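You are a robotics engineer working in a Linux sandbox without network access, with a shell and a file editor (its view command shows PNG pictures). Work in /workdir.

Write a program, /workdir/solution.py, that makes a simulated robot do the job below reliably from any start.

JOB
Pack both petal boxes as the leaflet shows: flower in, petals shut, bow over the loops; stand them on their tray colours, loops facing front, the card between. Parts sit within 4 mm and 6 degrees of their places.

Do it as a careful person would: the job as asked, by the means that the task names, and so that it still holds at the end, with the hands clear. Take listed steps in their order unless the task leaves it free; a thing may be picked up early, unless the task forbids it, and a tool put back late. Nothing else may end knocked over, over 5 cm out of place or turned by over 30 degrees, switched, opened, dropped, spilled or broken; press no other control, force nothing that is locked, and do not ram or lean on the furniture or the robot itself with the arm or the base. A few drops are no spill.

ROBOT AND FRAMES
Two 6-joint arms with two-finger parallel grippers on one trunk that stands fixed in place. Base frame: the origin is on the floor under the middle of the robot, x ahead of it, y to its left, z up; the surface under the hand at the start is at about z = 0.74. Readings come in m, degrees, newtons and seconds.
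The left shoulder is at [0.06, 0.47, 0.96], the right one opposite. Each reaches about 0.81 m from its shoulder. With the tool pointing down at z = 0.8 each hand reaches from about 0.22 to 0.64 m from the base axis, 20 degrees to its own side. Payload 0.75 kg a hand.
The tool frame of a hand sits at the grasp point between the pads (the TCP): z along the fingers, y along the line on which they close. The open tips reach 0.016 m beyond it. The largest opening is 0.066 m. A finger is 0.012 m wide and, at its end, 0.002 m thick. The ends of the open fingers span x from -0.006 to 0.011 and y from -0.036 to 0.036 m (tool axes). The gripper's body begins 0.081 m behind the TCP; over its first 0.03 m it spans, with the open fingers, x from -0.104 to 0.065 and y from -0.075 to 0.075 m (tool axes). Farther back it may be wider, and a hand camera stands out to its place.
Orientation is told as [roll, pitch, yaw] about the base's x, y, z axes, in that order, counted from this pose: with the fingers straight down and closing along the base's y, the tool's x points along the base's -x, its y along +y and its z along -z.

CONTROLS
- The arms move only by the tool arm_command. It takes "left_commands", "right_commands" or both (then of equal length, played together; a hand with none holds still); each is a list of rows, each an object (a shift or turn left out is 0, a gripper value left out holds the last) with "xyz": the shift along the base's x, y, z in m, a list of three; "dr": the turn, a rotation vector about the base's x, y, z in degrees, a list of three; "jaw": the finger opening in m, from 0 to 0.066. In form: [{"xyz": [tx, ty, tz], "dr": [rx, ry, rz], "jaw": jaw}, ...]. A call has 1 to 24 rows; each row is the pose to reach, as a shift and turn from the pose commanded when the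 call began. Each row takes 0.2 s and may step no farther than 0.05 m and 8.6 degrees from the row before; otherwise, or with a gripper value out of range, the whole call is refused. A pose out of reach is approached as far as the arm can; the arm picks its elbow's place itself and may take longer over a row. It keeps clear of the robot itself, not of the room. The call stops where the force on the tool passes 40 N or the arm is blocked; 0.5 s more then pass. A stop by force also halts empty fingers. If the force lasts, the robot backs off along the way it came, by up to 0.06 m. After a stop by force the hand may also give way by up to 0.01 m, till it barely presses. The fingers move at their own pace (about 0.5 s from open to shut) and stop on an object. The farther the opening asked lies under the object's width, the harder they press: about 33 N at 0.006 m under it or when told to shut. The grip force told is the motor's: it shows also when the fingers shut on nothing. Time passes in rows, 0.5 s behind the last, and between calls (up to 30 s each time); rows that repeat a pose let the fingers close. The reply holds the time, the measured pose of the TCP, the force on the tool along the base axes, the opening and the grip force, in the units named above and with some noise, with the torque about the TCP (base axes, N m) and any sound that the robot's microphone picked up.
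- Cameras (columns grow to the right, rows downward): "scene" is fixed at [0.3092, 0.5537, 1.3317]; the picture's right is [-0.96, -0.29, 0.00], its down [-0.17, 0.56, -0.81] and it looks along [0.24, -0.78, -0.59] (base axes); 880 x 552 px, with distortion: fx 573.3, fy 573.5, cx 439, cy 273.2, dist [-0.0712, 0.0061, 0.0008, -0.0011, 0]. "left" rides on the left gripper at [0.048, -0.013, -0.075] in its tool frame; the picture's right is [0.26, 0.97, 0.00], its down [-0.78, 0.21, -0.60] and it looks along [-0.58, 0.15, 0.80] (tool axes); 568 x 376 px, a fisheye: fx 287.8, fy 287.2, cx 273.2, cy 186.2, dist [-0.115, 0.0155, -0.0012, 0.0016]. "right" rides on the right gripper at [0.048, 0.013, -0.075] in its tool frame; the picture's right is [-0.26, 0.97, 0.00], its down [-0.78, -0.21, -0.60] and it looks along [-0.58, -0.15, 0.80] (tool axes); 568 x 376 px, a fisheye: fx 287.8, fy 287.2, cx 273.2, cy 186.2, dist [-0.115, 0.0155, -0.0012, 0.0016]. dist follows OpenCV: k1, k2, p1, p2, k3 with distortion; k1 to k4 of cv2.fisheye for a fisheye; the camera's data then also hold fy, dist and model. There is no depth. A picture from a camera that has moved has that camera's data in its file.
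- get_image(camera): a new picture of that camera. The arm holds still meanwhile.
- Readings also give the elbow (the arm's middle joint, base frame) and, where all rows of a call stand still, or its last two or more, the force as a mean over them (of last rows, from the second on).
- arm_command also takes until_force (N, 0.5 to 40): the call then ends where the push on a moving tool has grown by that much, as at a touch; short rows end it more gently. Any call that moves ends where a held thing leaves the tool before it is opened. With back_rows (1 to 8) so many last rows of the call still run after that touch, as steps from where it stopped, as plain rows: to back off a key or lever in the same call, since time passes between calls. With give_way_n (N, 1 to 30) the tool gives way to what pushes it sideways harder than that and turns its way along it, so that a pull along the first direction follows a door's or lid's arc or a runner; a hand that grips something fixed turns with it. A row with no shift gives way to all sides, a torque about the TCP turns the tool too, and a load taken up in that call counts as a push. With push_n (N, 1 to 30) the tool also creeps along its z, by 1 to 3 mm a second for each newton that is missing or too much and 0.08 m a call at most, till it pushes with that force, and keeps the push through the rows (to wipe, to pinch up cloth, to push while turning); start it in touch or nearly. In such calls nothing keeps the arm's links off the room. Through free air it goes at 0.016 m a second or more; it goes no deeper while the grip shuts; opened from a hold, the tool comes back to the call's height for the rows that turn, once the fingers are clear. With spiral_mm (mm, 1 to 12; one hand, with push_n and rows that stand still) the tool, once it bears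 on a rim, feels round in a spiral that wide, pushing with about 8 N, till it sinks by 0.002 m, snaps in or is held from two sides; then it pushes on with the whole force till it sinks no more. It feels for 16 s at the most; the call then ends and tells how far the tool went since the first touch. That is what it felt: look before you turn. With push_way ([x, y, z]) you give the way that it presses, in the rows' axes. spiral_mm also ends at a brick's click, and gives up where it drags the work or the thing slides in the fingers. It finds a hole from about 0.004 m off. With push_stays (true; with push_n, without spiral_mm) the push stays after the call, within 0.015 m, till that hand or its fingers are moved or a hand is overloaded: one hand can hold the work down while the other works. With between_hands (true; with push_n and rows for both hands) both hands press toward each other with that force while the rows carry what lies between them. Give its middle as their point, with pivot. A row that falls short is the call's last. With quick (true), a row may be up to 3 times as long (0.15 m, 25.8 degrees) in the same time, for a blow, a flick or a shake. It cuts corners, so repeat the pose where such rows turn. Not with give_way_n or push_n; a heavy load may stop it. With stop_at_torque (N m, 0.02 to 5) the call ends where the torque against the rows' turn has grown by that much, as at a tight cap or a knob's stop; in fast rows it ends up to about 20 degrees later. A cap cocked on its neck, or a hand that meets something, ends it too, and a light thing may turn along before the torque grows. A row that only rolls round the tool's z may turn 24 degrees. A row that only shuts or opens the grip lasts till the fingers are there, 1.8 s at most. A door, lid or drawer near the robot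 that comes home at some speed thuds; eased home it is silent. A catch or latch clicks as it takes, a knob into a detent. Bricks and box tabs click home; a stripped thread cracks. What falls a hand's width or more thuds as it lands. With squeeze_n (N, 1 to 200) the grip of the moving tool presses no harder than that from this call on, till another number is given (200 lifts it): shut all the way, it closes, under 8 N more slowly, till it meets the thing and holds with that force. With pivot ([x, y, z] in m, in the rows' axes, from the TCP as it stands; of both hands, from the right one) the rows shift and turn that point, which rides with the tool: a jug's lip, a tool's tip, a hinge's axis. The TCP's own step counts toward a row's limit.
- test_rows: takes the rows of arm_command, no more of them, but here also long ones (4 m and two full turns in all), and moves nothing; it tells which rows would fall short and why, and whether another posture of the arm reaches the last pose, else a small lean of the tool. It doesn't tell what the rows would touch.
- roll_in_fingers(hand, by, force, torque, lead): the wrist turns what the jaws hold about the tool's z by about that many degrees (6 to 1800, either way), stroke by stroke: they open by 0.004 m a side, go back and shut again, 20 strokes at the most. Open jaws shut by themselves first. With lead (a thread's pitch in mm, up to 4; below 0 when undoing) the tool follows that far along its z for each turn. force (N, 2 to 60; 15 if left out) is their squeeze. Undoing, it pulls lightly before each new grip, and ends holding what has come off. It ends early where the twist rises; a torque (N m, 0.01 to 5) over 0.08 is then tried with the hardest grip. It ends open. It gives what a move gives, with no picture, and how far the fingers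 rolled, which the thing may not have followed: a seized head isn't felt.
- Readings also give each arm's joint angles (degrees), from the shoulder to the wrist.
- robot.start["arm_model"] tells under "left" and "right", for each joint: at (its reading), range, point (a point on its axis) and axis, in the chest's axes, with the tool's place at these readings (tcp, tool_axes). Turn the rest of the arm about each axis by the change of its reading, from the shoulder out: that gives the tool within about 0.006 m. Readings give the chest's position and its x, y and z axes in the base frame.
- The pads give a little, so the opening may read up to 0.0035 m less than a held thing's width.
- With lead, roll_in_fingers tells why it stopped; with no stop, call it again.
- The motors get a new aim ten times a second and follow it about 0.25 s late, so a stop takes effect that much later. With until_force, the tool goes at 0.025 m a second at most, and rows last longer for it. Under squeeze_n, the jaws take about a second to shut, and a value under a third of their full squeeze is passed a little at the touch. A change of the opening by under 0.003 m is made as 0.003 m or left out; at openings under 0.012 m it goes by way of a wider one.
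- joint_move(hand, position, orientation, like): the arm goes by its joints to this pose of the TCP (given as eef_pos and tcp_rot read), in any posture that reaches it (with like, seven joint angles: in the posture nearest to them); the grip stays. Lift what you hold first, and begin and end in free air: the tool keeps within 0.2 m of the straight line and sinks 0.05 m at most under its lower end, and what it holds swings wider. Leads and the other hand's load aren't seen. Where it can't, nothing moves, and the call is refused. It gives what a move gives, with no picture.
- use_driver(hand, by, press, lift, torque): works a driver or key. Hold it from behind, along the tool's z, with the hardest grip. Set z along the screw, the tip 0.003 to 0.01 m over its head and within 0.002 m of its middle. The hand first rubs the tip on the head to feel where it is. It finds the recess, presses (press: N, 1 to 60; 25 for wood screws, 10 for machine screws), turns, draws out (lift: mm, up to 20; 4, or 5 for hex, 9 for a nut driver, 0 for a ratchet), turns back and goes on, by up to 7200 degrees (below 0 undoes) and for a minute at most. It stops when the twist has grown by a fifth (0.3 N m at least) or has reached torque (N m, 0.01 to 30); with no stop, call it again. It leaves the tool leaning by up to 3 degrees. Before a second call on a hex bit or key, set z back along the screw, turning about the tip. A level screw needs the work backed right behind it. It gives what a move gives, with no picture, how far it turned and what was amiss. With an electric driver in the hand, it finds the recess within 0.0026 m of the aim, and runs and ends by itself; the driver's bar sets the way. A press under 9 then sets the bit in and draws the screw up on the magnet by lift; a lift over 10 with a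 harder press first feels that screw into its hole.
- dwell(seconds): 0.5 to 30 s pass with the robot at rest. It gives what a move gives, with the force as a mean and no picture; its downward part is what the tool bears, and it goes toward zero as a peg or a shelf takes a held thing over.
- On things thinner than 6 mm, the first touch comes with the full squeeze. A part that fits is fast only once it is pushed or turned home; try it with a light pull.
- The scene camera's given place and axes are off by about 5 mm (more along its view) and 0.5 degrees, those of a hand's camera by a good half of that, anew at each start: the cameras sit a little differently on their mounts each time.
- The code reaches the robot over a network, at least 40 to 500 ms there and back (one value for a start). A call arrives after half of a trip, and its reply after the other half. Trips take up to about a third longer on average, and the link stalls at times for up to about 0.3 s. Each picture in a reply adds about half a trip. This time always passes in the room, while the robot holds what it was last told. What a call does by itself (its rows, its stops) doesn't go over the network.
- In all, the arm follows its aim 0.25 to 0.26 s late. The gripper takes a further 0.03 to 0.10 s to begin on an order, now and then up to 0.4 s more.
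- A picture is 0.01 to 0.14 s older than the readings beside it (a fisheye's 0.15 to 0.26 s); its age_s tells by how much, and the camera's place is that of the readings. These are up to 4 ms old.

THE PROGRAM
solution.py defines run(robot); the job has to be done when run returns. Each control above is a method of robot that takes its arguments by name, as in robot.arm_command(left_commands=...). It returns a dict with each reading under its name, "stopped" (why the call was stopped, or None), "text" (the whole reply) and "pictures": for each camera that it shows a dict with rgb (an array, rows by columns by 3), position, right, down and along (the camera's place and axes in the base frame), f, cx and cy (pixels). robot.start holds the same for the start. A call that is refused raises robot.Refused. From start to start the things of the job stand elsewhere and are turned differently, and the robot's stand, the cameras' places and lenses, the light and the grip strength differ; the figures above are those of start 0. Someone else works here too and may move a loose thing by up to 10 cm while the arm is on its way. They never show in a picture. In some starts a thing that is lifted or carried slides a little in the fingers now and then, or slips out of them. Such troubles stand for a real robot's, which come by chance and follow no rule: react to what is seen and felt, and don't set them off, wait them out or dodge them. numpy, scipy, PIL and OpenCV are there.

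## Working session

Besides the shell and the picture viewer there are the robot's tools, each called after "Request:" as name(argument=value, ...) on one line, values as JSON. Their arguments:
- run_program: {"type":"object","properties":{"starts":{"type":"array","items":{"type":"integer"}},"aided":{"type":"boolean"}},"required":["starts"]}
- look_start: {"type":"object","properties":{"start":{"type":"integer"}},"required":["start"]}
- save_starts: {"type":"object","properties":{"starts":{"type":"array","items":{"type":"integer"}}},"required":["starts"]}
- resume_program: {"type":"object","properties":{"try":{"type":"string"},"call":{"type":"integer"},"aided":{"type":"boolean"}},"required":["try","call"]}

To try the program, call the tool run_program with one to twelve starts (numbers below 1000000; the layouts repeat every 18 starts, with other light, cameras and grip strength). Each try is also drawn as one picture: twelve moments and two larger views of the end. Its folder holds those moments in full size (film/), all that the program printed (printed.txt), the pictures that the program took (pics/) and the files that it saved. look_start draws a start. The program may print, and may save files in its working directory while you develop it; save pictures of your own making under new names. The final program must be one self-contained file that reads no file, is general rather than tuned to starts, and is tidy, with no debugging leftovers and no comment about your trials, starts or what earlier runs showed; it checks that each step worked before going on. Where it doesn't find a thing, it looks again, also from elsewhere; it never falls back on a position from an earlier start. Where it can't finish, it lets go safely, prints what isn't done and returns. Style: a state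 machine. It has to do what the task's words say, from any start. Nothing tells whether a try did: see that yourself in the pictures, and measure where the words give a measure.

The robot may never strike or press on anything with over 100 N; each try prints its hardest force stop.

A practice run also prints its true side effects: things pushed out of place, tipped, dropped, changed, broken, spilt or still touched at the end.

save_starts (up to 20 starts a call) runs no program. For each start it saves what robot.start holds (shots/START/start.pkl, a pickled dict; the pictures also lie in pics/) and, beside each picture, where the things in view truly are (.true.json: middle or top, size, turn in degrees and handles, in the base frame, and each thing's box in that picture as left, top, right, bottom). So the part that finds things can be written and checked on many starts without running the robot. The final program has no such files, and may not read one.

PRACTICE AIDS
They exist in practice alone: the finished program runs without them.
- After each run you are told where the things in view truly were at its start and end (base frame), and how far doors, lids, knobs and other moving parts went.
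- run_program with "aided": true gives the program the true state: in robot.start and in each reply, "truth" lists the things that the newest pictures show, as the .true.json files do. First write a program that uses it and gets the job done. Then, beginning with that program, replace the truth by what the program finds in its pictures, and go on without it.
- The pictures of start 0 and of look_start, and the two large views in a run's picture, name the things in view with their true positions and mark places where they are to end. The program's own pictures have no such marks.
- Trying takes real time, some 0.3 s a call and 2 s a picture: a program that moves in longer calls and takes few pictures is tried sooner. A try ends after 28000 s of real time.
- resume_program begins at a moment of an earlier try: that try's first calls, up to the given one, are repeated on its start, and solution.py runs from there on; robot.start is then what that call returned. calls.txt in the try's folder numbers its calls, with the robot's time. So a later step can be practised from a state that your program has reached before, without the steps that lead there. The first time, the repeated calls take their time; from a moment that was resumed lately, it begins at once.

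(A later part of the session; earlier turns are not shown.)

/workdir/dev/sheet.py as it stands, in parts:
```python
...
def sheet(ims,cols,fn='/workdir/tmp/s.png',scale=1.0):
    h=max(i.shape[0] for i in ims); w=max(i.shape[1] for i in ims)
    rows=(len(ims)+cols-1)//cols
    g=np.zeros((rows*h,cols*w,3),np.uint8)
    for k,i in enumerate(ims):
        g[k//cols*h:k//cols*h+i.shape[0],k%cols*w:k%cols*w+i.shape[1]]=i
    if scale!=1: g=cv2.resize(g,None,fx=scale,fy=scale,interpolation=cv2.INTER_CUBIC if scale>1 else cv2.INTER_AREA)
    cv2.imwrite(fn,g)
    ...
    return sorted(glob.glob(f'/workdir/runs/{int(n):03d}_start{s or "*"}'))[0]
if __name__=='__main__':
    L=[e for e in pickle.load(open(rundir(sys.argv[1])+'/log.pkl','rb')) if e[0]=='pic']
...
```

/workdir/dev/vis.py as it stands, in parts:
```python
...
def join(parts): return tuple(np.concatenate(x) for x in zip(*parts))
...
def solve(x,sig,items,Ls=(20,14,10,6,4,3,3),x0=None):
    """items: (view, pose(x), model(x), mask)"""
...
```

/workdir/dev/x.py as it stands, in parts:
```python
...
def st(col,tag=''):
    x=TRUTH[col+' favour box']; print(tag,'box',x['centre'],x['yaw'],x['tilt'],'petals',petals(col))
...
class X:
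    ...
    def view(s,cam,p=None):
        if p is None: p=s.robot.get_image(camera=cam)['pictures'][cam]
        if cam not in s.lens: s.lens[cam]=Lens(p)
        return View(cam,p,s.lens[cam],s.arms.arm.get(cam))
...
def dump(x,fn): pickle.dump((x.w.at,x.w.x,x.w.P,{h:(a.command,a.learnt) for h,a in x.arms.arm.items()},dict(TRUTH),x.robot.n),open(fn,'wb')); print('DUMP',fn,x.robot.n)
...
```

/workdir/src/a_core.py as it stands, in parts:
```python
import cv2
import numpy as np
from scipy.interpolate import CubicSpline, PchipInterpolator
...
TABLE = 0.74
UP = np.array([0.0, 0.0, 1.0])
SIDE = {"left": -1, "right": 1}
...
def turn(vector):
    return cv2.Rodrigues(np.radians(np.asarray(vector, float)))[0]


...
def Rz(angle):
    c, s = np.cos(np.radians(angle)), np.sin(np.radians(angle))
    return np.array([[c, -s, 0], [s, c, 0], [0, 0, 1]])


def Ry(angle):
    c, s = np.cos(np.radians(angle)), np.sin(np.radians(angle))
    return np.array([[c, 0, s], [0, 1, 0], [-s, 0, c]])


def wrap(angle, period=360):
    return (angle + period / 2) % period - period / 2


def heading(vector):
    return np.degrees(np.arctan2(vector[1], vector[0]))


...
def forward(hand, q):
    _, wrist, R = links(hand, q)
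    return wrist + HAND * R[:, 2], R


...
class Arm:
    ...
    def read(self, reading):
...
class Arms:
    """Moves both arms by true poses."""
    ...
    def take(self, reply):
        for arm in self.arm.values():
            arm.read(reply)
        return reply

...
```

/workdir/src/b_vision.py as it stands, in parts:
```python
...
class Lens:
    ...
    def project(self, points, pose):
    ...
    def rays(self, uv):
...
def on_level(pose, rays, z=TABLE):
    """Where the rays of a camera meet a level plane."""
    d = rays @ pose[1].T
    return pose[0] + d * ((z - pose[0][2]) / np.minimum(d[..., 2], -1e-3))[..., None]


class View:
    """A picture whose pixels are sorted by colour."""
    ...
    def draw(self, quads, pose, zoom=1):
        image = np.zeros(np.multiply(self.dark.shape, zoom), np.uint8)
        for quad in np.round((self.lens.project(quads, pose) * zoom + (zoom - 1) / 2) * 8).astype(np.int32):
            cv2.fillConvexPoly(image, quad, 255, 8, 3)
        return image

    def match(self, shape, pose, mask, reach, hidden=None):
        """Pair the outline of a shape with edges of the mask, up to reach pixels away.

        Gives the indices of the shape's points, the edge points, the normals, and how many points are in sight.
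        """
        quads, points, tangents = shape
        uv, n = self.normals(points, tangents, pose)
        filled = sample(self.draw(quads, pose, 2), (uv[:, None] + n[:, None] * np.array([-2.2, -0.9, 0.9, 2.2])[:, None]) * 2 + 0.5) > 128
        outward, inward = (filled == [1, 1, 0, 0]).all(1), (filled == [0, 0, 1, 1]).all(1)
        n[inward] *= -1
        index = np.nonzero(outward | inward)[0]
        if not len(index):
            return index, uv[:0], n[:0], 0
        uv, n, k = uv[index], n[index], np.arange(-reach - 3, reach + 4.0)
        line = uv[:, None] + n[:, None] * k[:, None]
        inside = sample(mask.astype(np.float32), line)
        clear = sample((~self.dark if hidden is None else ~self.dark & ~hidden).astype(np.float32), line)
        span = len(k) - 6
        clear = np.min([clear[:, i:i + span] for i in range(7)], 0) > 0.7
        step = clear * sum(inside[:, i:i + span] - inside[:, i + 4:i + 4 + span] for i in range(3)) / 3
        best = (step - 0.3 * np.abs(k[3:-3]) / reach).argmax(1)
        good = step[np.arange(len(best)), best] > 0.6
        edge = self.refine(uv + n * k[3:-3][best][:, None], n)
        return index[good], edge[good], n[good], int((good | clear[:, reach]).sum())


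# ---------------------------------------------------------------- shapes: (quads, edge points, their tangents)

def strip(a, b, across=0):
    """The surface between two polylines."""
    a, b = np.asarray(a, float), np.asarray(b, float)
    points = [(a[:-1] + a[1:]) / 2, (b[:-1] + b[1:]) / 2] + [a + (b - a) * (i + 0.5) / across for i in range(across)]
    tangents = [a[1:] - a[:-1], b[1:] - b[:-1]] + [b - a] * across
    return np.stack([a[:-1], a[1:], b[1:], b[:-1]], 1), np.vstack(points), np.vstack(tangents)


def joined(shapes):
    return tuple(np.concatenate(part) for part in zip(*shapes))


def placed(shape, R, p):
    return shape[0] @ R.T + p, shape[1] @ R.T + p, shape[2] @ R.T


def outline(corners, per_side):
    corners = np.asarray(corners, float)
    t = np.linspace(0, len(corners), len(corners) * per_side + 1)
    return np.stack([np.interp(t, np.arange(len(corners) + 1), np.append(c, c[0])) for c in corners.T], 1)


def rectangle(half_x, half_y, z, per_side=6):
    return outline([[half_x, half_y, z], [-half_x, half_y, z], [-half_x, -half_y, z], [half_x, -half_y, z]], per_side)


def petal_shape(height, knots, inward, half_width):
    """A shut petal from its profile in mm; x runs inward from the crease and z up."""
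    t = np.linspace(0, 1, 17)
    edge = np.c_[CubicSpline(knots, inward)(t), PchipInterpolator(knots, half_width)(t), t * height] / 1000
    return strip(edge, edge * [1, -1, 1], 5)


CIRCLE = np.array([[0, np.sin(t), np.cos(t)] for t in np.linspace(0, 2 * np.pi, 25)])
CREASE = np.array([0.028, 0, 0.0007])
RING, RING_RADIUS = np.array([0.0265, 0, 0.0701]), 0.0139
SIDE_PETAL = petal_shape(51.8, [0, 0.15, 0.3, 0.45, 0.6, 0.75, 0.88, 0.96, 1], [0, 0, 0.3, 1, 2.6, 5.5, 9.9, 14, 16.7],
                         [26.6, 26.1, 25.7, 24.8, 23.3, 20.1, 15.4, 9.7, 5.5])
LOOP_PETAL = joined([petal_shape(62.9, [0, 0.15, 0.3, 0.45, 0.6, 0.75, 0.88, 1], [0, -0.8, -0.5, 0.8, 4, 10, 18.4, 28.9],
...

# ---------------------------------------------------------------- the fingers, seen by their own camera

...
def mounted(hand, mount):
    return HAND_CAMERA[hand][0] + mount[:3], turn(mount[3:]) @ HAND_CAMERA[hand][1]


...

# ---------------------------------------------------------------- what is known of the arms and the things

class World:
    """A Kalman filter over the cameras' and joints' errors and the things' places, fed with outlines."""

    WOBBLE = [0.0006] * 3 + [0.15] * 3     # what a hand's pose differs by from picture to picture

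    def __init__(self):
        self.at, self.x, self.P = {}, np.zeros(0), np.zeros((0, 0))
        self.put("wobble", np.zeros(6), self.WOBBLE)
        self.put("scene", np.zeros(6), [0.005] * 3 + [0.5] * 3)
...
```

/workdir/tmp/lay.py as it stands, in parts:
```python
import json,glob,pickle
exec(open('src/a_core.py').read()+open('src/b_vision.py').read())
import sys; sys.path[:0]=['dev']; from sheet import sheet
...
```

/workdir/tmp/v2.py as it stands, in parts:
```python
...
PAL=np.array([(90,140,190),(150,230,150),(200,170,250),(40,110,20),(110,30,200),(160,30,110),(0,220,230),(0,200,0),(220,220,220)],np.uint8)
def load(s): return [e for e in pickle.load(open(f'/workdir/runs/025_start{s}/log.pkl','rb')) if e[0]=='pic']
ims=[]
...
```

View /workdir/tmp/s.png

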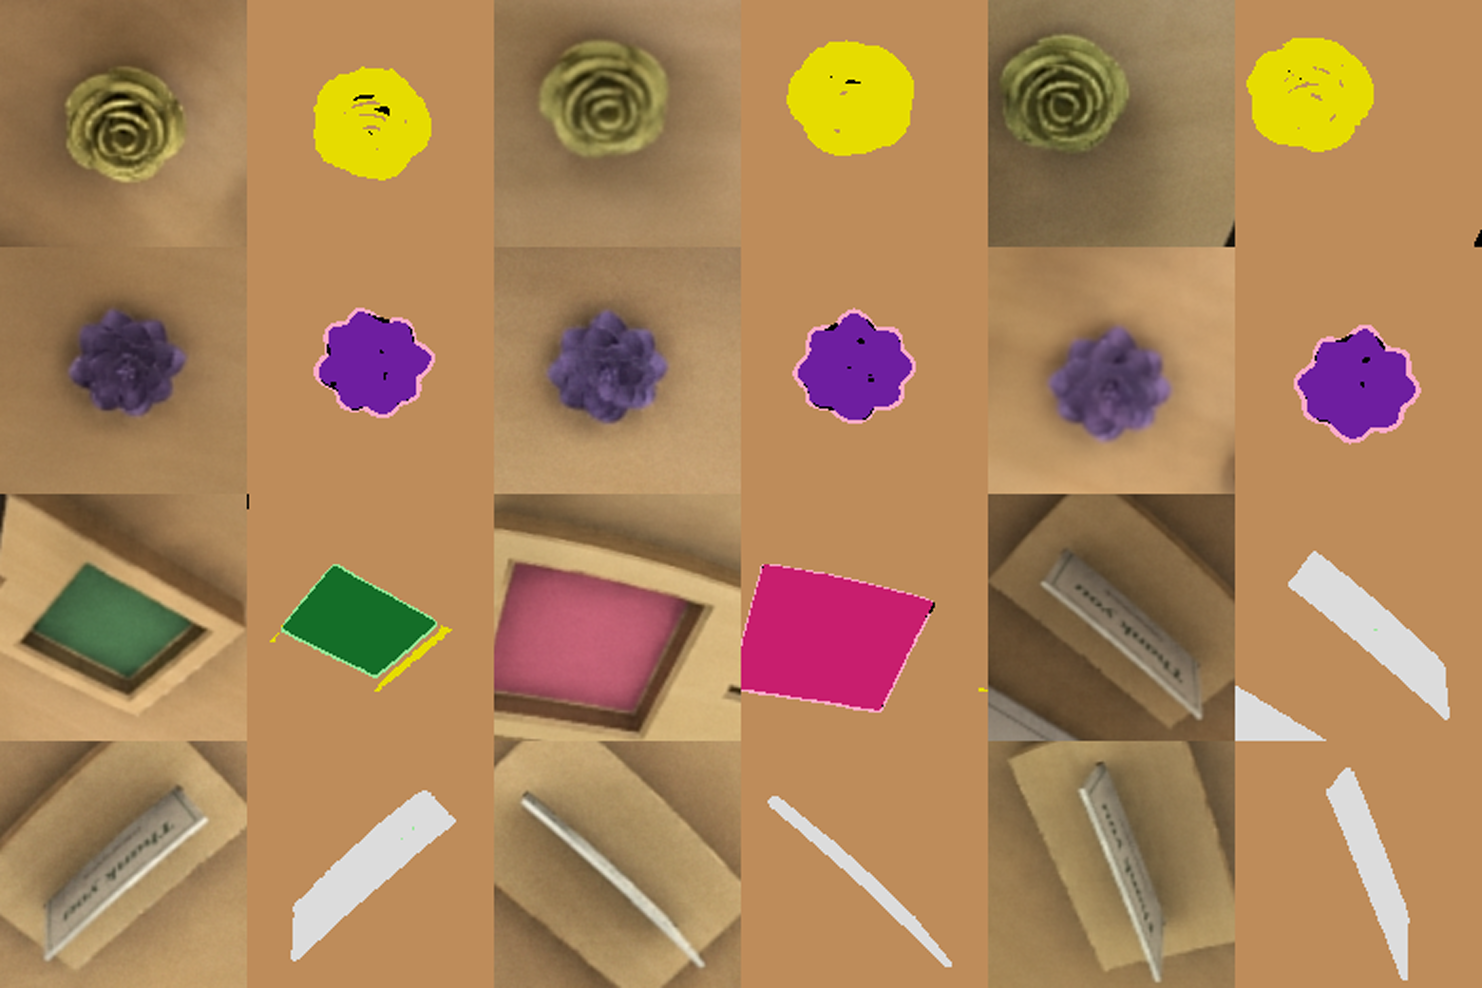

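```bash
cd /workdir && mkdir -p old && cp src/a_core.py old/a_core.py && cp src/b_vision.py old/b_vision.py && cp dev/x.py old/x.py && python3 - <<'E'
s=open('src/b_vision.py').read()
head=s[:s.index('# ---------------------------------------------------------------- shapes')]
fingers=s[s.index('# ---------------------------------------------------------------- the fingers'):s.index('# ---------------------------------------------------------------- what is known')]
shapes='''# ---------------------------------------------------------------- shapes: (quads, edge points, their tangents)

def strip(a, b, across=0):
    """The surface between two polylines."""
    a, b = np.asarray(a, float), np.asarray(b, float)
    points = [(a[:-1] + a[1:]) / 2, (b[:-1] + b[1:]) / 2] + [a + (b - a) * (i + 0.5) / across for i in range(across)]
    tangents = [a[1:] - a[:-1], b[1:] - b[:-1]] + [b - a] * across
    return np.stack([a[:-1], a[1:], b[1:], b[:-1]], 1), np.vstack(points), np.vstack(tangents)


def joined(shapes):
    return tuple(np.concatenate(part) for part in zip(*shapes))


def placed(shape, p, R):
    return shape[0] @ R.T + p, shape[1] @ R.T + p, shape[2] @ R.T


def outline(corners, per_side):
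    corners = np.asarray(corners, float)
    t = np.linspace(0, len(corners), len(corners) * per_side + 1)
    return np.stack([np.interp(t, np.arange(len(corners) + 1), np.append(c, c[0])) for c in corners.T], 1)


def rectangle(half_x, half_y, z, per_side=6):
    return outline([[half_x, half_y, z], [-half_x, half_y, z], [-half_x, -half_y, z], [half_x, -half_y, z]], per_side)


def panel(corners, per_side=10):
    ring = outline(corners, per_side)
    return np.array([corners], float), (ring[1:] + ring[:-1]) / 2, ring[1:] - ring[:-1]


def block(half_x, half_y, low, high):
    a, b = rectangle(half_x, half_y, low, 1), rectangle(half_x, half_y, high, 1)
    return joined([panel(b[:4])] + [panel([a[i], a[i + 1], b[i + 1], b[i]]) for i in range(4)])


CIRCLE = np.array([[np.cos(t), np.sin(t), 0] for t in np.linspace(0, 2 * np.pi, 25)])


def round_shape(*profile):
    """A solid of revolution from (radius, height) in mm."""
    rings = [(CIRCLE * radius + UP * z) / 1000 for radius, z in profile]
    return joined([strip(a, b) for a, b in zip(rings, rings[1:])])


def petal_edge(height, knots, inward, half_width):
    """The edge of a shut petal from its profile in mm; x runs inward from the crease and z up."""
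    t = np.linspace(0, 1, 17)
    return np.c_[CubicSpline(knots, inward)(t), PchipInterpolator(knots, half_width)(t), t * height] / 1000


CREASE, FLAT = np.array([0.028, 0, 0.0007]), 72.0      # FLAT: the petals' angle in an unfolded box
SIDE_EDGE = petal_edge(51.8, [0, 0.15, 0.3, 0.45, 0.6, 0.75, 0.88, 0.96, 1], [0, 0, 0.3, 1, 2.6, 5.5, 9.9, 14, 16.7],
                       [26.6, 26.1, 25.7, 24.8, 23.3, 20.1, 15.4, 9.7, 5.5])
LOOP_EDGE = petal_edge(62.9, [0, 0.15, 0.3, 0.45, 0.6, 0.75, 0.88, 1], [0, -0.8, -0.5, 0.8, 4, 10, 18.4, 28.9],
                       [26.5, 26.5, 26.1, 24.7, 21.5, 16, 9.6, 4])
RING = np.array([0.0265, 0, 0.0701])
SIDE_PETAL = strip(SIDE_EDGE, SIDE_EDGE * [1, -1, 1], 5)
LOOP_PETAL = joined([strip(LOOP_EDGE, LOOP_EDGE * [1, -1, 1], 5),
                     strip(RING + CIRCLE[:, ::-1] * 0.0139, RING + CIRCLE[:, ::-1] * 0.0073)])
BOX_FLOOR = (rectangle(0.028, 0.028, 0.0007, 1)[None, :4], np.zeros((0, 3)), np.zeros((0, 3)))


def petal_frame(k, angle):
    """Origin and axes of a petal in its box; petals 0 and 2, on the box's x, carry the loops."""
    return Rz(90 * k) @ CREASE, Rz(90 * k) @ Ry(angle) @ np.diag([-1.0, 1, 1])


def box_shape(angles):
    return joined([placed(SIDE_PETAL if k % 2 else LOOP_PETAL, *petal_frame(k, angles[k])) for k in range(4)] + [BOX_FLOOR])


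def bow_shape():
    """The bow's slot runs along its y."""
    slot, collar = (0.00285, 0.01525), (0.00825, 0.0205)
    rings = [rectangle(*size, z) for size, z in ((slot, 0), (slot, 0.012), (collar, 0.012), (collar, 0))]
    parts = [strip(rings[i - 1], rings[i]) for i in range(4)]
    out = (1 - CIRCLE[::2, :1]) / 2
    rise = UP * (0.0065 + 0.0058 * CIRCLE[::2, 1:2] * (0.55 + 0.75 * out))
    near, far = (np.array(a) + out * (np.array(b) - a) + rise
                 for a, b in (([0.009, 0.002, 0], [0.0265, 0.009, 0]), ([0.0055, 0.008, 0], [0.0195, 0.0205, 0])))
    parts += [strip(near * [i, j, 1], far * [i, j, 1], 3) for i in (-1, 1) for j in (-1, 1)]
    knots = [strip(CIRCLE[::3] * 0.0038 + [x, 0, 0.006], np.tile([x, 0, 0.006], (9, 1))) for x in (-0.008, 0.008)]
    return joined(parts + knots)


def hollow(x, half, floor, rim, eye):
    """As much of the floor of a hollow in the tray as shows from the eye."""
    eye, half = eye - [x, 0, 0], np.array(half)
    seen = eye[:2] + (np.array([-half, half]) - eye[:2]) * (eye[2] - floor) / (eye[2] - rim)
    (x0, y0), (x1, y1) = np.clip(seen, -half, half)
    return panel([[x + a, b, floor] for a, b in ((x0, y0), (x1, y0), (x1, y1), (x0, y1))])


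POCKET_AT = {"green": -0.09, "pink": 0.09}      # along the tray's x
POCKET_HALF, POCKET_FLOOR, POCKET_RIM, TRAY_TOP = 0.0297, 0.006, 0.0165, 0.018
TRAY, HOLDER = block(0.1325, 0.041, 0, TRAY_TOP), block(0.05, 0.03, 0, 0.02)
CARD_HALF, CARD_HEIGHT = (0.035, 0.0012), 0.05
BOW = bow_shape()
FLOWERS = {"rose": round_shape((10, 1), (16, 7), (18.6, 15), (17, 23), (10, 29), (0, 30)),
           "peony": round_shape((12, 1), (17.6, 7), (16, 13), (9, 19), (0, 20))}


def frame(values):
    """Place and axes of a thing; its values begin with x, y, z, yaw and its lean about the base's x and y."""
    return values[:3], turn([values[4], values[5], 0]) @ Rz(values[3])


def kind_of(name):
    return "flower" if name in FLOWERS else name.split()[-1]


def looks_of(name, values, eye):
    """The coloured parts of a thing, as {colour: shape}.

    A box's further values are its petals' angles; the card's is the depth to which it is sunk in a slot.
    """
    kind, (p, R) = kind_of(name), frame(values)
    if kind == "tray":
        parts = {colour + " felt": hollow(x, [POCKET_HALF] * 2, POCKET_FLOOR, POCKET_RIM, R.T @ (eye - p))
                 for colour, x in POCKET_AT.items()}
    elif kind == "box":
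        parts = {name.split()[0]: box_shape(values[6:])}
    elif kind == "card":
        parts = {"grey": block(*CARD_HALF, values[6], CARD_HEIGHT)}
    else:
        parts = {"bow": BOW} if kind == "bow" else {name: FLOWERS[name]}
    return {colour: placed(shape, p, R) for colour, shape in parts.items()}


'''
world='''# ---------------------------------------------------------------- finding things in a picture

def on_work_area(p):
    return 0.19 < p[0] < 0.72 and abs(p[1]) < 0.56


def blobs(view, pose, colour, z):
    """Patches of a colour, largest first, as (place at the height z, area in pixels)."""
    mask = cv2.morphologyEx(view.mask(colour).astype(np.uint8), cv2.MORPH_OPEN, np.ones((2, 2), np.uint8))
    _, _, stats, middles = cv2.connectedComponentsWithStats(mask)
    found = [(on_level(pose, view.lens.rays(middle), z), area) for middle, area in zip(middles[1:], stats[1:, 4]) if area > 12]
    return sorted((blob for blob in found if on_work_area(blob[0])), key=lambda blob: -blob[1])[:8]


def overlay(view, pose, quads, worth):
    """How well a silhouette fits the picture at its best shift (0 to 1), and that shift in pixels."""
    image = view.draw(quads, pose)
    x, y, width, height = cv2.boundingRect(image)
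    if width * height == 0:
        return 0, np.zeros(2)
    rim, reach = 2 + max(width, height) // 25, 3 + max(width, height) // 3
    inside = np.pad(image[y:y + height, x:x + width] > 0, rim).astype(np.float32)
    around = cv2.dilate(inside, np.ones((2 * rim + 1,) * 2, np.uint8)) - inside
    margin = rim + reach
    window = np.pad(worth, margin)[y:y + height + 2 * margin, x:x + width + 2 * margin]
    _, best, _, at = cv2.minMaxLoc(cv2.matchTemplate(window, inside / inside.sum() - around / around.sum(), cv2.TM_CCORR))
    return best / 2, np.array(at) - reach


def search_tray(view, pose, values):
    ends = [[p for p, area in blobs(view, pose, colour + " felt", TABLE + 0.01)
             if 0.2 < area / max(1, np.count_nonzero(view.draw(rectangle(0.03, 0.03, 0, 1)[None, :4] + p, pose))) < 1.3]
            for colour in POCKET_AT]
    return [np.r_[(a + b)[:2] / 2, values[2], heading(b - a), values[4:]]
            for a in ends[0] for b in ends[1] if abs(np.linalg.norm(b - a) - 0.18) < 0.025]


def search(view, pose, name, values):
    """Values at which a thing that lies like this, but elsewhere, would fit the picture; the best first."""
    kind = kind_of(name)
    if kind == "tray":
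        return search_tray(view, pose, values)
    (colour, shape), = looks_of(name, np.r_[0, 0, values[2], 0, values[4:]], pose[0]).items()
    level = shape[0][..., 2].mean()
    covered = view.dark | (view.mask("green", "pink") & (kind != "box"))
    worth = np.where(view.mask(colour), 1, np.where(covered, 0, -1)).astype(np.float32)
    found = []
    for p, area in blobs(view, pose, colour, level):
        p, yaw = p * [1, 1, 0], 0
        size = [np.count_nonzero(view.draw(placed(shape, p, Rz(a))[0], pose)) for a in (0, 60, 120)]
        if not 0.12 * min(size) < area < 1.6 * max(size):
            continue
        for turns in ([0], [0]) if kind == "flower" else (range(0, 180, 12), range(-12, 13, 4)):
            trials = [(*overlay(view, pose, placed(shape, p, Rz(yaw + a))[0], worth), yaw + a) for a in turns]
            score, shift, yaw = max(trials, key=lambda trial: trial[0])
            p = on_level(pose, view.lens.rays(view.lens.project(p + UP * level, pose) + shift), level) * [1, 1, 0]
        if score > 0.42 and on_work_area(p):
            found.append((score, np.r_[p[:2], values[2], values[3] + wrap(yaw - values[3], 180) * (kind != "flower"), values[4:]]))
    return [values for _, values in sorted(found, key=lambda item: -item[0])]


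# ---------------------------------------------------------------- what is known of the arms and the things

class World:
    """A Kalman filter over the cameras' and joints' errors and the things' places, fed with outlines."""

    WOBBLE = [0.0005] * 3 + [0.12] * 3     # what a hand's pose differs by from picture to picture
    BEND = [0.2, 0.25, 0.25, 0.4, 0.4, 0.4]      # what its joints' errors differ by from posture to posture

    def __init__(self):
        self.at, self.x, self.P, self.view = {}, np.zeros(0), np.zeros((0, 0)), None
        self.put("scene", np.zeros(6), [0.005] * 3 + [0.5] * 3)
        for hand in SIDE:
            self.put(hand, np.zeros(6), [0.8, 0.7, 0.7, 1.8, 1.8, 1.8])
            self.put(hand + " mount", np.zeros(6), [0.003] * 3 + [0.3] * 3)
            self.new_posture(hand)

    def __getitem__(self, name):
        return self.x[self.at[name]].copy()

    def put(self, name, value, spread):
        if name not in self.at:
            self.at[name] = np.arange(len(value)) + len(self.x)
            self.x, self.P = np.pad(self.x, (0, len(value))), np.pad(self.P, (0, len(value)))
        i = self.at[name]
        self.x[i] = value
        self.P[i], self.P[:, i] = 0, 0
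        self.P[i, i] = np.square(spread)

    def loosen(self, name, spread):
        i = self.at[name][:len(spread)]
        self.P[i, i] += np.square(spread)

    def spread(self, name):
        return np.sqrt(np.diag(self.P)[self.at[name]])

    def new_posture(self, hand):
        self.put(hand + " bend", np.zeros(6), self.BEND)

    def offset(self, hand, x=None):
        x = self.x if x is None else x
        return x[self.at[hand]] + x[self.at[hand + " bend"]]

    def camera(self, view, x=None):
        if view is not self.view:
            self.put("wobble", np.zeros(6), self.WOBBLE)
            self.view = view
        x = self.x if x is None else x
        if view.camera == "scene":
            error = x[self.at["scene"]]
            return view.told[0] + error[:3], turn(error[3:]) @ view.told[1]
        p, R = forward(view.camera, view.q + self.offset(view.camera, x))
        wobble = x[self.at["wobble"]]
        p, R = p + wobble[:3], turn(wobble[3:]) @ R
        at, axes = mounted(view.camera, x[self.at[view.camera + " mount"]])
        return p + R @ at, R @ axes

    def fit(self, view, name, start, reaches):
        """Fit a thing to a view, beginning at the values start.

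        Gives the state and covariance that follow, the share of the outline that fits, the share of it that
        is in sight, and the surprise (a chi-square) at the change.
        """
        self.camera(view)
        hand = view.camera
        lens = np.concatenate([self.at[key] for key in ([hand] if hand == "scene" else
                                                        ["wobble", hand, hand + " bend", hand + " mount"])])
        own = self.at[name]
        index = np.concatenate([lens, own])
        scale = np.sqrt(np.diag(self.P))[index]
        prior = np.linalg.inv(self.P[np.ix_(index, index)] / np.outer(scale, scale) + 1e-9 * np.eye(len(index)))
        hidden = view.mask("bow") if kind_of(name) == "box" else None
        x = self.x.copy()
        x[own] = start
        for reach in reaches:
            pose = self.camera(view, x)
            shapes = looks_of(name, x[own], pose[0])
            pairs = [view.match(shape, pose, view.mask(colour), reach, hidden) for colour, shape in shapes.items()]
            edges, normals = (np.vstack([pair[k] for pair in pairs]) for k in (1, 2))

            def misses(shapes, pose):
                points = np.vstack([shape[1][pair[0]] for shape, pair in zip(shapes.values(), pairs)])
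                return ((view.lens.project(points, pose) - edges) * normals).sum(1)
            r, J = misses(shapes, pose), np.zeros((len(edges), len(index)))
            for column, i in enumerate(index):
                nudged = x.copy()
                nudged[i] += 1e-3 * scale[column]
                J[:, column] = ((misses(shapes, self.camera(view, nudged)) if column < len(lens) else
                                 misses(looks_of(name, nudged[own], pose[0]), pose)) - r) / 1e-3
            now, step, soft = (x - self.x)[index] / scale, np.zeros(len(index)), max(0.6, reach / 6)
            for _ in range(5):
                w = 1 / (9 * (soft ** 2 + (r + J @ step) ** 2))
                information = (J.T * w) @ J + prior
                step = -np.linalg.solve(information, (J.T * w) @ r + prior @ now)
            x[index] += step * scale
        change = (x - self.x)[index] / scale
        gain = (self.P[:, index] / scale) @ prior
        P = self.P - gain @ (np.linalg.inv(prior) - np.linalg.inv(information)) @ gain.T
        in_sight, whole = (sum(pair[k] for pair in pairs) for k in (3, 4))
        close = np.abs(r) < (2.5 if kind_of(name) == "flower" else 1.5)
        return Fit(self.x + gain @ change, (P + P.T) / 2, close.sum() / max(in_sight, 12),
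                   in_sight / max(whole, 1), float(change @ prior @ change))
'''
head=head.replace('''Gives the indices of the shape's points, the edge points, the normals, and how many points are in sight.''','''Gives the indices of the shape's points, the edge points, the normals, the number of points in sight
        and the number of points on the outline.''').replace("return index, uv[:0], n[:0], 0","return index, uv[:0], n[:0], 0, 0").replace("int((good | clear[:, reach]).sum())","int((good | clear[:, reach]).sum()), len(index)")
world=world.replace('class World:','Fit = namedtuple("Fit", "x P fitting in_sight surprise")\n\n\nclass World:')
open('src/b_vision.py','w').write(head+shapes+fingers+world)
a=open('src/a_core.py').read()
a=a.replace("import cv2\n","from collections import namedtuple\n\nimport cv2\n",1)
open('src/a_core.py','w').write(a)
E
cat > tmp/pre.py <<'E'
import sys,pickle,time,glob; sys.path.insert(0,'/workdir/dev')
for _f in sorted(glob.glob('/workdir/src/*.py')): exec(compile(open(_f).read(),_f,'exec'))
np.set_printoptions(precision=2,suppress=True,linewidth=200)
from sheet import sheet,rundir
E
cat > tmp/t1.py <<'E'
exec(open('/workdir/tmp/pre.py').read())
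LAY=pickle.load(open('tmp/lay.pkl','rb'))
TN={'green box':'green favour box','pink box':'pink favour box','tray':'wooden favour tray','rose':'yellow wax rose','peony':'purple wax peony','card':'greeting card'}
REST={'box':np.r_[0,0,TABLE,0,0,0,[72.]*4],'card':np.r_[0,0,TABLE+.008,0,0,0,.012]}
def rest(n): return REST.get(kind_of(n),np.r_[0,0,TABLE,0,0,0.]).copy()
for s in range(18):
    d=pickle.load(open(f'shots/{s}/start.pkl','rb')); out=[]
    for cam in ('scene','left','right'):
        p=d['pictures'][cam]; v=View(cam,p,Lens(p)); t0=time.time()
        for n in list(TN)+['bow']:
            for f in search(v,v.told,n,rest(n))[:2 if n=='bow' else 1]:
                ts=[t for k,t in LAY[s].items() if k==TN.get(n) or n=='bow' and k.startswith('bow')]
                if not ts: out.append(cam[0]+':'+n+'?'); continue
                t=min(ts,key=lambda t:np.linalg.norm(f[:2]-t['centre'][:2])); e=np.linalg.norm(f[:2]-t['centre'][:2])*1e3; a=0 if n in FLOWERS else wrap(f[3]-t['yaw'],180)
                out.append(f"{cam[0]}:{n[:2]} {e:.0f}/{a:.0f}"+('!!!' if e>40 or abs(a)>15 else ''))
    print(s,' '.join(out),'%.1fs'%(time.time()-t0))
E
python3 tmp/t1.py
```

```text
0 s:gr 8/-1 s:pi 7/1 s:tr 6/-0 s:ro 7/0 s:pe 7/0 s:ca 7/-2 s:bo 6/-2 s:bo 12/5 l:gr 10/-1 l:pi 16/1 l:ro 19/0 l:ca 117/30!!! r:gr 28/3 r:pi 17/89!!! r:ro 50/0!!! r:pe 15/0 r:ca 15/2 r:bo 13/-3 0.1s
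1 s:gr 12/-90!!! s:pi 11/1 s:pe 12/0 s:ca 13/2 s:bo 12/-1 s:bo 12/2 l:gr 12/-90!!! l:pi 8/-87!!! l:ro 19/0 l:ca 3/2 l:bo 18/2 r:gr 23/-90!!! r:pi 19/1 r:ro 17/0 r:ca 18/2 r:bo 20/-1 0.1s
2 s:gr 4/-90!!! s:pi 4/1 s:tr 2/1 s:pe 4/0 s:ca 5/2 s:bo 5/-2 s:bo 5/-1 l:gr 2/-2 l:tr 14/1 l:ro 11/0 l:pe 7/0 l:ca 102/10!!! l:bo 7/-9 r:gr 20/6 r:pi 10/5 r:ro 43/0!!! r:pe 17/0 r:ca 32/6 r:bo 21/6 r:bo 16/3 0.2s
3 s:gr 6/1 s:pi 5/1 s:tr 8/0 s:ro 3/0 s:ca 8/0 s:bo 7/-1 l:gr 8/1 l:pi 7/1 l:tr 11/1 l:ro 360/0!!! l:pe 15/0 l:ca 12/20!!! l:bo 13/3 r:gr 9/1 r:pi 9/1 r:ro 15/0 r:pe 12/0 r:ca 16/0 r:bo 9/-1 r:bo 13/-1 0.1s
4 s:gr 9/-2 s:pi 8/-2 s:ro 9/0 s:pe 9/0 s:ca 8/0 s:bo 9/1 l:gr 20/-2 l:pi 34/-2 l:tr 25/-6 l:ro 18/0 l:pe 28/0 l:ca 45/8!!! l:bo 22/-3 r:gr 6/-2 r:pi 6/-2 r:ro 5/0 r:pe 6/0 r:ca 8/0 r:bo 4/1 0.2s
5 s:gr 3/-90!!! s:pi 4/0 s:tr 2/-2 s:pe 4/0 s:ca 553/51!!! s:bo 4/4 s:bo 3/7 l:gr 5/6 l:pi 18/-84!!! l:ro 18/0 l:bo 27/7 l:bo 27/-80!!! r:gr 15/-2 r:pi 13/0 r:ca 10/-1 r:bo 10/0 0.2s
6 s:gr 13/-89!!! s:pi 11/1 s:pe 6/0 s:ca 9/1 s:bo 9/0 l:gr 20/-1 l:pi 20/89!!! l:ro 24/0 l:pe 24/0 l:bo 41/-64!!! r:gr 46/-5!!! r:pi 32/-3 r:ro 23/0 r:pe 28/0 r:ca 15/-11 r:bo 16/-8 0.1s
7 s:gr 7/1 s:pi 5/-2 s:tr 4/-2 s:ro 3/0 s:pe 5/0 s:ca 3/5 s:bo 5/-3 s:bo 9/6 l:gr 7/1 l:pi 7/-2 l:ro 8/0 l:ca 15/13 l:bo 8/-2 l:bo 3/1 r:gr 4/-3 r:pi 6/-2 r:pe 15/0 r:ca 12/-3 r:bo 2/-2 r:bo 3/-6 0.2s
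8 s:gr 8/0 s:pi 7/1 s:ro 287/0!!! s:pe 9/0 s:ca 9/4 s:bo 9/6 l:gr 21/-4 l:ro 14/0 l:pe 17/0 l:bo 9/-2 l:bo 3/-4 r:gr 8/-4 r:pi 5/-3 r:pe 12/0 r:ca 14/0 r:bo 23/-4 r:bo 16/-6 0.1s
9 s:gr 13/-1 s:pi 17/1 s:tr 12/0 s:ro 9/0 s:ca 19/3 s:bo 10/-1 s:bo 18/-3 l:gr 28/-1 l:pi 34/1 l:ro 28/0 l:pe 44/0!!! l:bo 43/1!!! r:gr 31/-1 r:pi 22/1 r:pe 24/0 r:ca 22/3 0.1s
10 s:gr 2/1 s:pi 4/1 s:tr 1/0 s:ro 2/0 s:ca 311/-34!!! s:bo 4/1 s:bo 5/4 l:gr 21/1 l:pi 27/1 l:pe 39/0 l:ca 278/70!!! l:bo 22/-60!!! l:bo 45/-15!!! r:gr 10/1 r:pi 12/1 r:ro 22/0 r:pe 19/0 r:ca 27/6 0.1s
11 s:gr 5/2 s:pi 4/1 s:tr 6/-1 s:ro 8/0 s:bo 6/-2 s:bo 17/27!!! l:gr 22/2 l:pi 27/-11 l:tr 15/1 l:ro 18/0 l:pe 33/0 l:bo 17/2 r:gr 29/-2 r:pi 14/85!!! r:ro 59/0!!! r:pe 14/0 r:ca 5/-2 r:bo 12/-1 r:bo 50/-6!!! 0.1s
12 s:gr 6/2 s:pi 5/0 s:tr 8/0 s:ro 7/0 s:ca 12/1 s:bo 4/-1 s:bo 9/-2 l:gr 27/2 l:pi 31/4 l:tr 29/-2 l:ro 28/0 l:ca 44/1!!! l:bo 43/59!!! r:pi 17/8 r:tr 14/7 r:pe 15/0 r:ca 11/5 r:bo 27/6 0.1s
13 s:gr 27/2 s:pi 28/3 s:tr 38/3 s:ro 29/0 s:ca 30/12 s:bo 27/-17!!! l:gr 25/2 l:pi 26/3 l:ro 40/0!!! l:ca 36/4 l:bo 33/1 r:gr 40/-90!!! r:pi 25/3 r:tr 23/4 r:pe 29/0 r:ca 23/4 r:bo 26/-1 0.2s
14 s:gr 14/1 s:pi 17/0 s:ro 15/0 s:pe 18/0 s:ca 179/27!!! s:bo 21/83!!! l:gr 14/1 l:pi 16/0 l:ro 21/0 l:pe 24/0 r:gr 4/1 r:pi 1/0 r:tr 6/-0 r:pe 2/0 r:ca 6/-1 r:bo 3/-1 0.1s
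15 s:gr 11/0 s:pi 14/1 s:tr 11/-0 s:ro 10/0 s:pe 15/0 s:ca 17/3 s:bo 10/-1 s:bo 14/0 l:gr 11/0 l:pi 12/-3 l:pe 7/0 l:bo 9/0 l:bo 14/3 r:pi 13/1 r:tr 24/-4 r:ro 18/0 r:pe 13/0 r:ca 14/-1 0.1s
16 s:gr 7/3 s:pi 1/-89!!! s:ro 4/0 s:pe 3/0 s:ca 3/4 s:bo 2/0 s:bo 1/1 l:gr 16/3 l:pi 26/-1 l:ro 20/0 l:ca 876/24!!! l:bo 21/4 r:gr 12/-1 r:pi 6/-1 r:pe 12/0 r:ca 17/-8 r:bo 5/-3 0.1s
17 s:gr 11/-1 s:pi 12/1 s:ro 10/0 s:pe 13/0 s:ca 14/2 s:bo 13/-1 s:bo 15/-5 l:gr 12/-9 l:pi 39/85!!! l:ro 8/0 l:bo 28/-9 r:pi 19/1 r:tr 17/-2 r:ro 22/0 r:pe 15/0 r:ca 15/-2 r:bo 16/-1 r:bo 18/3 0.1s
```

```bash
cd /workdir && python3 - <<'E'
s=open('src/b_vision.py').read()
old=s[s.index("        p, yaw = p * [1, 1, 0], 0\n"):s.index("    return [values for _, values in sorted(found")]
new='''        p = p * [1, 1, 0]
        size = [np.count_nonzero(view.draw(placed(shape, p, Rz(a))[0], pose)) for a in (0, 60, 120)]
        if not 0.12 * min(size) < area < 1.6 * max(size):
            continue
        for yaws in [[values[3]]] if kind == "flower" else [range(0, 90, 6), range(90, 180, 6)]:
            at = p
            for _ in range(2):
                score, shift, yaw = max(((*overlay(view, pose, placed(shape, at, Rz(a))[0], worth), a) for a in yaws),
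                                        key=lambda trial: trial[0])
                at = on_level(pose, view.lens.rays(view.lens.project(at + UP * level, pose) + shift), level) * [1, 1, 0]
                yaws = [yaw] if kind == "flower" else range(yaw - 8, yaw + 9, 2)
            if score > 0.42 and on_work_area(at):
                found.append((score, np.r_[at[:2], values[2], values[3] + wrap(yaw - values[3], 180), values[4:]]))
'''
s=s.replace(old,new)
s+='''

THINGS = ("green box", "pink box", "tray", "first bow", "second bow", "rose", "peony", "card")


def lying(name):
    """The values of a thing as it is laid out, and how far they may differ where only a search has placed it."""
    more = {"box": [FLAT] * 4, "card": [0.012]}.get(kind_of(name), [])
    return (np.r_[0, 0, TABLE + 0.008 * (name == "card"), 0, 0, 0, more],
            np.r_[0.03, 0.03, 0.0003, 0.1 if name in FLOWERS else 10, 0.2, 0.2, [1.5 if value > 1 else 0.0003 for value in more]])


class Eyes:
    """Takes pictures and keeps the world's picture of the things and the arms up to date."""

    def __init__(self, robot, arms):
        self.robot, self.arms, self.world = robot, arms, World()
        self.lenses, self.wood = {}, {}
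        self.sightings = dict.fromkeys(THINGS, 0)       # 0: the thing's place is not known
        self.loose = set(THINGS)                        # the things that lie on the table by themselves
        for name in THINGS:
            self.world.put(name, *lying(name))

    def view(self, camera, picture=None):
        picture = picture or self.robot.get_image(camera=camera)["pictures"][camera]
        if camera not in self.lenses:
            self.lenses[camera] = Lens(picture)
        view = View(camera, picture, self.lenses[camera], self.arms.arm.get(camera), self.wood.get(camera))
        self.wood[camera] = view.wood
        return view

    def find_mount(self, view):
        mount, support = find_mount(view)
        if support >= 35:
            self.world.put(view.camera + " mount", mount, [0.0005] * 3 + [0.15] * 3)
        return support >= 35

    def new_posture(self, hand):
        self.world.new_posture(hand)
        self.arms[hand].offset = self.world.offset(hand)

    def accept(self, name, fit):
        self.world.x, self.world.P = fit.x, fit.P
        self.sightings[name] += 1
        for hand in SIDE:
            self.arms[hand].offset = self.world.offset(hand)
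        return True

    def follow(self, view, name, fitting=0.6):
        """Refine the place of a thing that is about where it is thought to be; gives whether it shows there."""
        self.world.loosen(name, [0.0004, 0.0004, 0.0001, 0.2])
        fit = self.world.fit(view, name, self.world[name], (12, 8, 5, 3, 3))
        return fit.fitting > fitting and fit.in_sight > 0.25 and fit.surprise < 60 and self.accept(name, fit)

    def candidates(self, view, name):
        """Where a search puts a loose thing; it does not stray far, and one bow is not taken for the other."""
        world, known = self.world, self.sightings[name]
        twins = [world[other] for other in THINGS if other != name and other.endswith("bow") and name.endswith("bow")
                 and self.sightings[other]]
        values = lying(name)[0]
        values[3] = world[name][3]
        for start in search(view, world.camera(view), name, values)[:4]:
            away = np.linalg.norm(start[:2] - world[name][:2]) if known else 0.06
            if away < 0.15 and all(np.linalg.norm(start[:2] - twin[:2]) > min(away, 0.06) for twin in twins):
                yield start

    def sight(self, view, name):
        """Look for a thing, also away from its known place if it is loose; gives whether it shows."""
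        world = self.world
        if self.sightings[name] and self.follow(view, name, 0.75 if name in self.loose else 0.6):
            return True
        if name not in self.loose:
            return False
        fits = []
        for start in list(self.candidates(view, name)):
            fit = world.fit(view, name, start, (5, 4, 3, 3)) if self.sightings[name] else None
            if fit is None or fit.surprise > 40:
                before = world.x.copy(), world.P.copy()
                world.put(name, start, lying(name)[1])
                fit = world.fit(view, name, start, (5, 4, 3, 3))
                world.x, world.P = before
            fits.append(fit)
        fits = [fit for fit in fits if fit.fitting > 0.6 and fit.in_sight > 0.45]
        return bool(fits) and self.accept(name, max(fits, key=lambda fit: fit.fitting))
'''
open('src/b_vision.py','w').write(s)
E
cat >> tmp/pre.py <<'E'
TN={'green box':'green favour box','pink box':'pink favour box','tray':'wooden favour tray','rose':'yellow wax rose','peony':'purple wax peony','card':'greeting card'}
def tru(T,n,near):
    ts=[t for k,t in T.items() if k==TN.get(n) or n.endswith('bow') and k.startswith('bow')]
    return min(ts,key=lambda t:np.linalg.norm(near[:2]-t['centre'][:2])) if ts else None
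def terr(T,n,v):
    t=tru(T,n,v)
    if t is None: return '?'
    e=(v[:2]-t['centre'][:2])*1e3
    return '%.0f,%.0f'%tuple(e)+('' if n in FLOWERS else '/%.0f'%wrap(v[3]-t['yaw'],180))
class FakeRobot:
    def __init__(s,start): s.start=start
E
cat > tmp/t2.py <<'E'
exec(open('/workdir/tmp/pre.py').read())
LAY=pickle.load(open('tmp/lay.pkl','rb'))
def replay(s,verbose=True):
    L=pickle.load(open(f'runs/025_start{s}/log.pkl','rb')); st=L[0][1]; r=FakeRobot(st); A=Arms(r); E=Eyes(r,A); out=[]
    acc=E.accept; last={}
    def accept(n,f): last['f']=f; return acc(n,f)
    E.accept=accept
    for h in SIDE: E.find_mount(E.view(h,st['pictures'][h]))
    for i,e in enumerate([e for e in L if e[0]=='pic']):
        A.take(e[4]); t0=time.time()
        if e[1]!='scene': E.new_posture(e[1])
        v=E.view(e[1],e[3]); o=[]
        for n in THINGS:
            if E.sight(v,n): f=last['f']; o.append(f"{n[:2]} {terr(LAY[s],n,E.world[n])} ({f.fitting*100:.0f} {f.in_sight*100:.0f} {f.surprise:.0f})"); out.append((v,n,E.world[n],E.world.camera(v)))
        if verbose: print(s,i,e[1][0],' '.join(o),'%.1fs'%(time.time()-t0))
    if verbose: print(E.world['left'],E.world['right'])
    return out
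if __name__=='__main__':
    for s in (6,10,11,16): replay(s)
E
python3 tmp/t2.py
```

```text
6 0 s gr -8,3/1 (100 100 2) pi -5,3/1 (97 96 0) tr -5,4/0 (94 79 0) fi -2,5/0 (82 100 0) ro -6,4 (82 100 0) pe -2,4 (100 77 0) ca -3,5/1 (93 100 0) 0.8s
6 1 l gr -3,3/1 (98 59 2) pi 0,5/0 (87 90 1) se -0,5/1 (76 91 0) 0.3s
6 2 l gr 1,5/0 (100 91 0) pi 2,4/0 (95 43 0) fi 4,4/-0 (93 57 1) ro 2,3 (69 100 0) 0.3s
6 3 l tr 3,3/0 (94 31 0) 0.2s
6 4 r gr 2,3/0 (91 58 8) pi -2,1/-0 (99 87 3) tr -1,-0/-0 (96 60 0) fi -1,0/-1 (94 100 1) pe -2,0 (100 93 1) ca -0,-1/1 (78 100 0) 0.3s
6 5 r gr 0,1/0 (94 98 0) pi -2,-0/-0 (98 97 0) tr -2,-2/-0 (100 50 0) fi -2,-1/-0 (90 100 0) ro -3,-1 (70 100 0) pe -3,-1 (100 76 0) ca -2,-3/0 (99 100 1) 0.3s
6 6 r tr -2,-2/-0 (96 95 0) fi -3,-2/-0 (86 100 0) ca -2,-3/-0 (93 100 0) 0.3s
6 7 r gr -2,-1/-0 (97 28 1) pi -3,-2/-0 (95 97 0) tr -3,-4/-0 (98 100 0) fi -3,-3/-0 (94 44 0) ro -4,-3 (96 100 0) ca -3,-4/0 (83 86 0) 0.3s
6 8 r pi -4,-2/-0 (97 29 1) fi -3,-3/-0 (72 100 2) pe -4,-2 (86 79 0) 0.4s
6 9 r gr -2,-1/0 (97 37 0) tr -3,-4/-0 (77 39 1) fi -3,-3/-0 (94 76 0) ro -4,-3 (79 45 1) ca -4,-4/-0 (97 100 2) 0.3s
[ 1.12 -0.12  0.15 -2.14 -1.47  0.6 ] [ 0.81  0.1  -0.12 -3.13  1.79 -4.05]
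10 0 s gr 2,-2/0 (98 100 0) pi 1,-4/-0 (97 98 0) tr 1,-1/0 (91 92 0) fi 0,-4/-0 (87 100 0) se 2,-1/0 (75 100 0) ro -2,-1 (98 100 0) pe 0,-1 (100 67 0) 0.8s
10 1 l gr 0,-1/-0 (97 36 1) pi -0,-1/-0 (99 57 1) se 4,2/0 (65 100 1) ro 0,3 (81 100 0) ca -16,236/-40 (72 54 2) 0.4s
10 2 l gr 3,3/0 (98 81 1) pi 3,2/-0 (91 98 0) se 5,4/0 (64 100 0) ro 1,5 (94 100 0) 0.4s
10 3 l tr 4,4/-0 (92 69 0) se 6,5/0 (74 100 0) ro 2,5 (100 97 1) 0.4s
10 4 r gr 3,3/-0 (95 48 1) tr 2,3/-0 (87 68 0) fi 1,2/-0 (98 100 0) ro 2,4 (89 69 1) pe 1,4 (100 85 2) 0.3s
10 5 r gr 2,3/-0 (100 98 1) pi 1,1/-0 (99 95 0) tr 1,1/-0 (100 46 1) fi -0,2/0 (88 100 0) ro 1,3 (94 100 2) pe 1,3 (100 66 1) 0.3s
10 6 r tr 0,2/-0 (94 90 1) fi -3,2/-0 (80 87 2) se 3,2/-0 (72 99 0) 0.4s
10 7 l ro 1,1 (92 100 1) 0.4s
10 8 r pe -2,2 (86 76 0) 0.4s
10 9 r  0.3s
10 10 r pe -2,1 (100 51 2) 0.3s
[ 0.93 -0.24 -0.18 -1.54 -1.38  1.2 ] [-0.58  0.01  0.06  0.89  1.09  1.58]
11 0 s fi 5,3/-1 (83 96 0) ro 9,3 (64 100 0) 0.6s
11 1 l gr 1,-2/2 (99 71 1) pi 6,-2/3 (98 52 0) ro 1,5 (77 100 3) 0.5s
11 2 l gr 4,1/1 (99 98 0) pi 5,0/1 (95 57 0) ro 0,6 (84 100 0) 0.2s
11 3 l  0.2s
11 4 r gr 0,3/-0 (95 76 3) pi -6,2/-1 (90 64 1) fi -1,6/-1 (84 83 0) se -8,2/-1 (64 100 0) pe -8,1 (87 82 0) ca -4,-0/-3 (71 100 0) 0.5s
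11 5 r gr -2,4/-0 (93 96 1) pi -5,2/-0 (94 96 1) se -6,2/-1 (72 100 0) ro 1,6 (98 100 2) pe -4,3 (93 94 1) ca -2,1/-1 (77 100 2) 0.4s
11 6 r pe -4,3 (100 73 0) 0.3s
11 7 l ro -1,5 (96 100 1) 0.2s
11 8 r pi -5,2/-0 (99 99 1) pe -5,2 (75 86 0) ca -5,-1/-0 (90 100 3) 0.3s
11 9 r gr -4,4/0 (98 26 0) pi -6,1/-0 (99 89 0) ca -5,-1/-0 (75 100 1) 0.3s
11 10 r se -6,1/-1 (87 100 0) ca -6,-1/-0 (87 100 1) 0.3s
11 11 l gr -5,4/-0 (100 49 0) 0.3s
[ 0.09 -0.08 -0.1  -1.34  1.45 -1.69] [-0.24 -0.13  0.07  0.49  2.33 -3.22]
16 0 s gr 4,-6/0 (99 100 1) pi 7,-7/-0 (98 98 0) tr 3,-2/0 (94 96 0) fi 5,-4/-0 (90 100 0) se 5,-5/1 (80 95 0) pe 5,-3 (100 74 0) ca 9,-5/-0 (91 100 3) 0.9s
16 1 l gr 2,-4/0 (99 61 1) pi 5,-0/0 (88 44 3) tr 3,3/1 (88 55 0) se 5,-1/1 (73 96 0) ro -3,5 (71 100 0) 0.4s
16 2 l gr 2,1/0 (100 93 0) pi 5,-0/0 (95 63 1) tr 3,4/1 (100 46 0) fi 4,1/0 (86 100 0) ro 0,6 (76 100 2) ca 8,3/-0 (94 48 1) 0.3s
16 3 l tr 2,5/1 (92 49 0) ro -1,7 (94 82 2) ca 8,3/-1 (89 42 0) 0.2s
16 4 r gr 1,3/0 (85 61 1) pi 2,1/-0 (98 80 1) tr -0,3/0 (97 47 1) se 0,1/0 (73 95 0) pe 1,2 (100 69 2) ca 4,1/-0 (92 100 1) 0.3s
16 5 r gr -1,2/-0 (87 81 0) pi 0,1/-0 (100 98 0) tr -0,3/0 (96 34 1) pe 0,1 (100 90 0) ca 3,1/0 (85 100 0) 0.3s
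16 6 r tr -1,2/0 (96 95 0) pe -1,1 (100 70 1) ca 1,1/0 (91 100 1) 0.2s
16 7 l gr -2,1/-0 (99 95 1) tr -2,2/0 (92 30 0) ro -2,3 (96 100 1) 0.2s
16 8 r pi -1,1/-0 (96 80 0) fi -1,1/0 (79 97 0) pe -1,1 (81 72 0) ca 2,1/0 (96 40 2) 0.3s
16 9 r pe 0,2 (100 45 0) ca 0,1/-1 (95 100 4) 0.3s
16 10 r ca 0,1/-1 (82 100 0) 0.2s
16 11 r ca 0,1/-1 (100 100 0) 0.2s
[ 0.86  0.16 -0.34 -2.43  0.68 -0.61] [ 0.11  0.03 -0.16  0.07 -0.03 -2.41]
```

```bash
cd /workdir && cat >> tmp/pre.py <<'E'
def crop(v,n,val,pose,size=240,pad=1.35):
    shapes=looks_of(n,val,pose[0]); uv=np.vstack([v.lens.project(s[1],pose) for s in shapes.values()]); c=(uv.min(0)+uv.max(0))/2; r=max(np.ptp(uv,axis=0).max()/2*pad,8); k=size/2/r
    M=np.array([[k,0,size/2-k*c[0]],[0,k,size/2-k*c[1]]]); im=cv2.warpAffine(np.ascontiguousarray(v.rgb[...,::-1]).astype(np.uint8),M,(size,size),flags=cv2.INTER_CUBIC)
    for s in shapes.values():
        m=cv2.warpAffine(v.draw(s[0],pose,4),np.array([[k/4,0,M[0,2]-k*.375],[0,k/4,M[1,2]-k*.375]]),(size,size))>127
        cv2.drawContours(im,cv2.findContours(m.astype(np.uint8),cv2.RETR_LIST,cv2.CHAIN_APPROX_NONE)[0],-1,(0,0,255),1)
    return im
E
cat > tmp/t3.py <<'E'
__name__='x'; exec(open('/workdir/tmp/t2.py').read())
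O=[o for s in (6,10,11,16) for o in replay(s,False) if o[0].camera!='scene']
pickle.dump([(v.camera,n) for v,n,_,_ in O],open('tmp/o.pkl','wb'))
ims=[]
for n in ('first bow','second bow','rose','peony'):
    c=sorted([o for o in O if o[1]==n],key=lambda o:np.linalg.norm(o[3][0]-o[2][:3]))
    ims+=[crop(*o) for o in (c[:4]+c[len(c)//2:][:2])]
sheet(ims,6)
E
python3 tmp/t3.py
```

```text
(no output)
```

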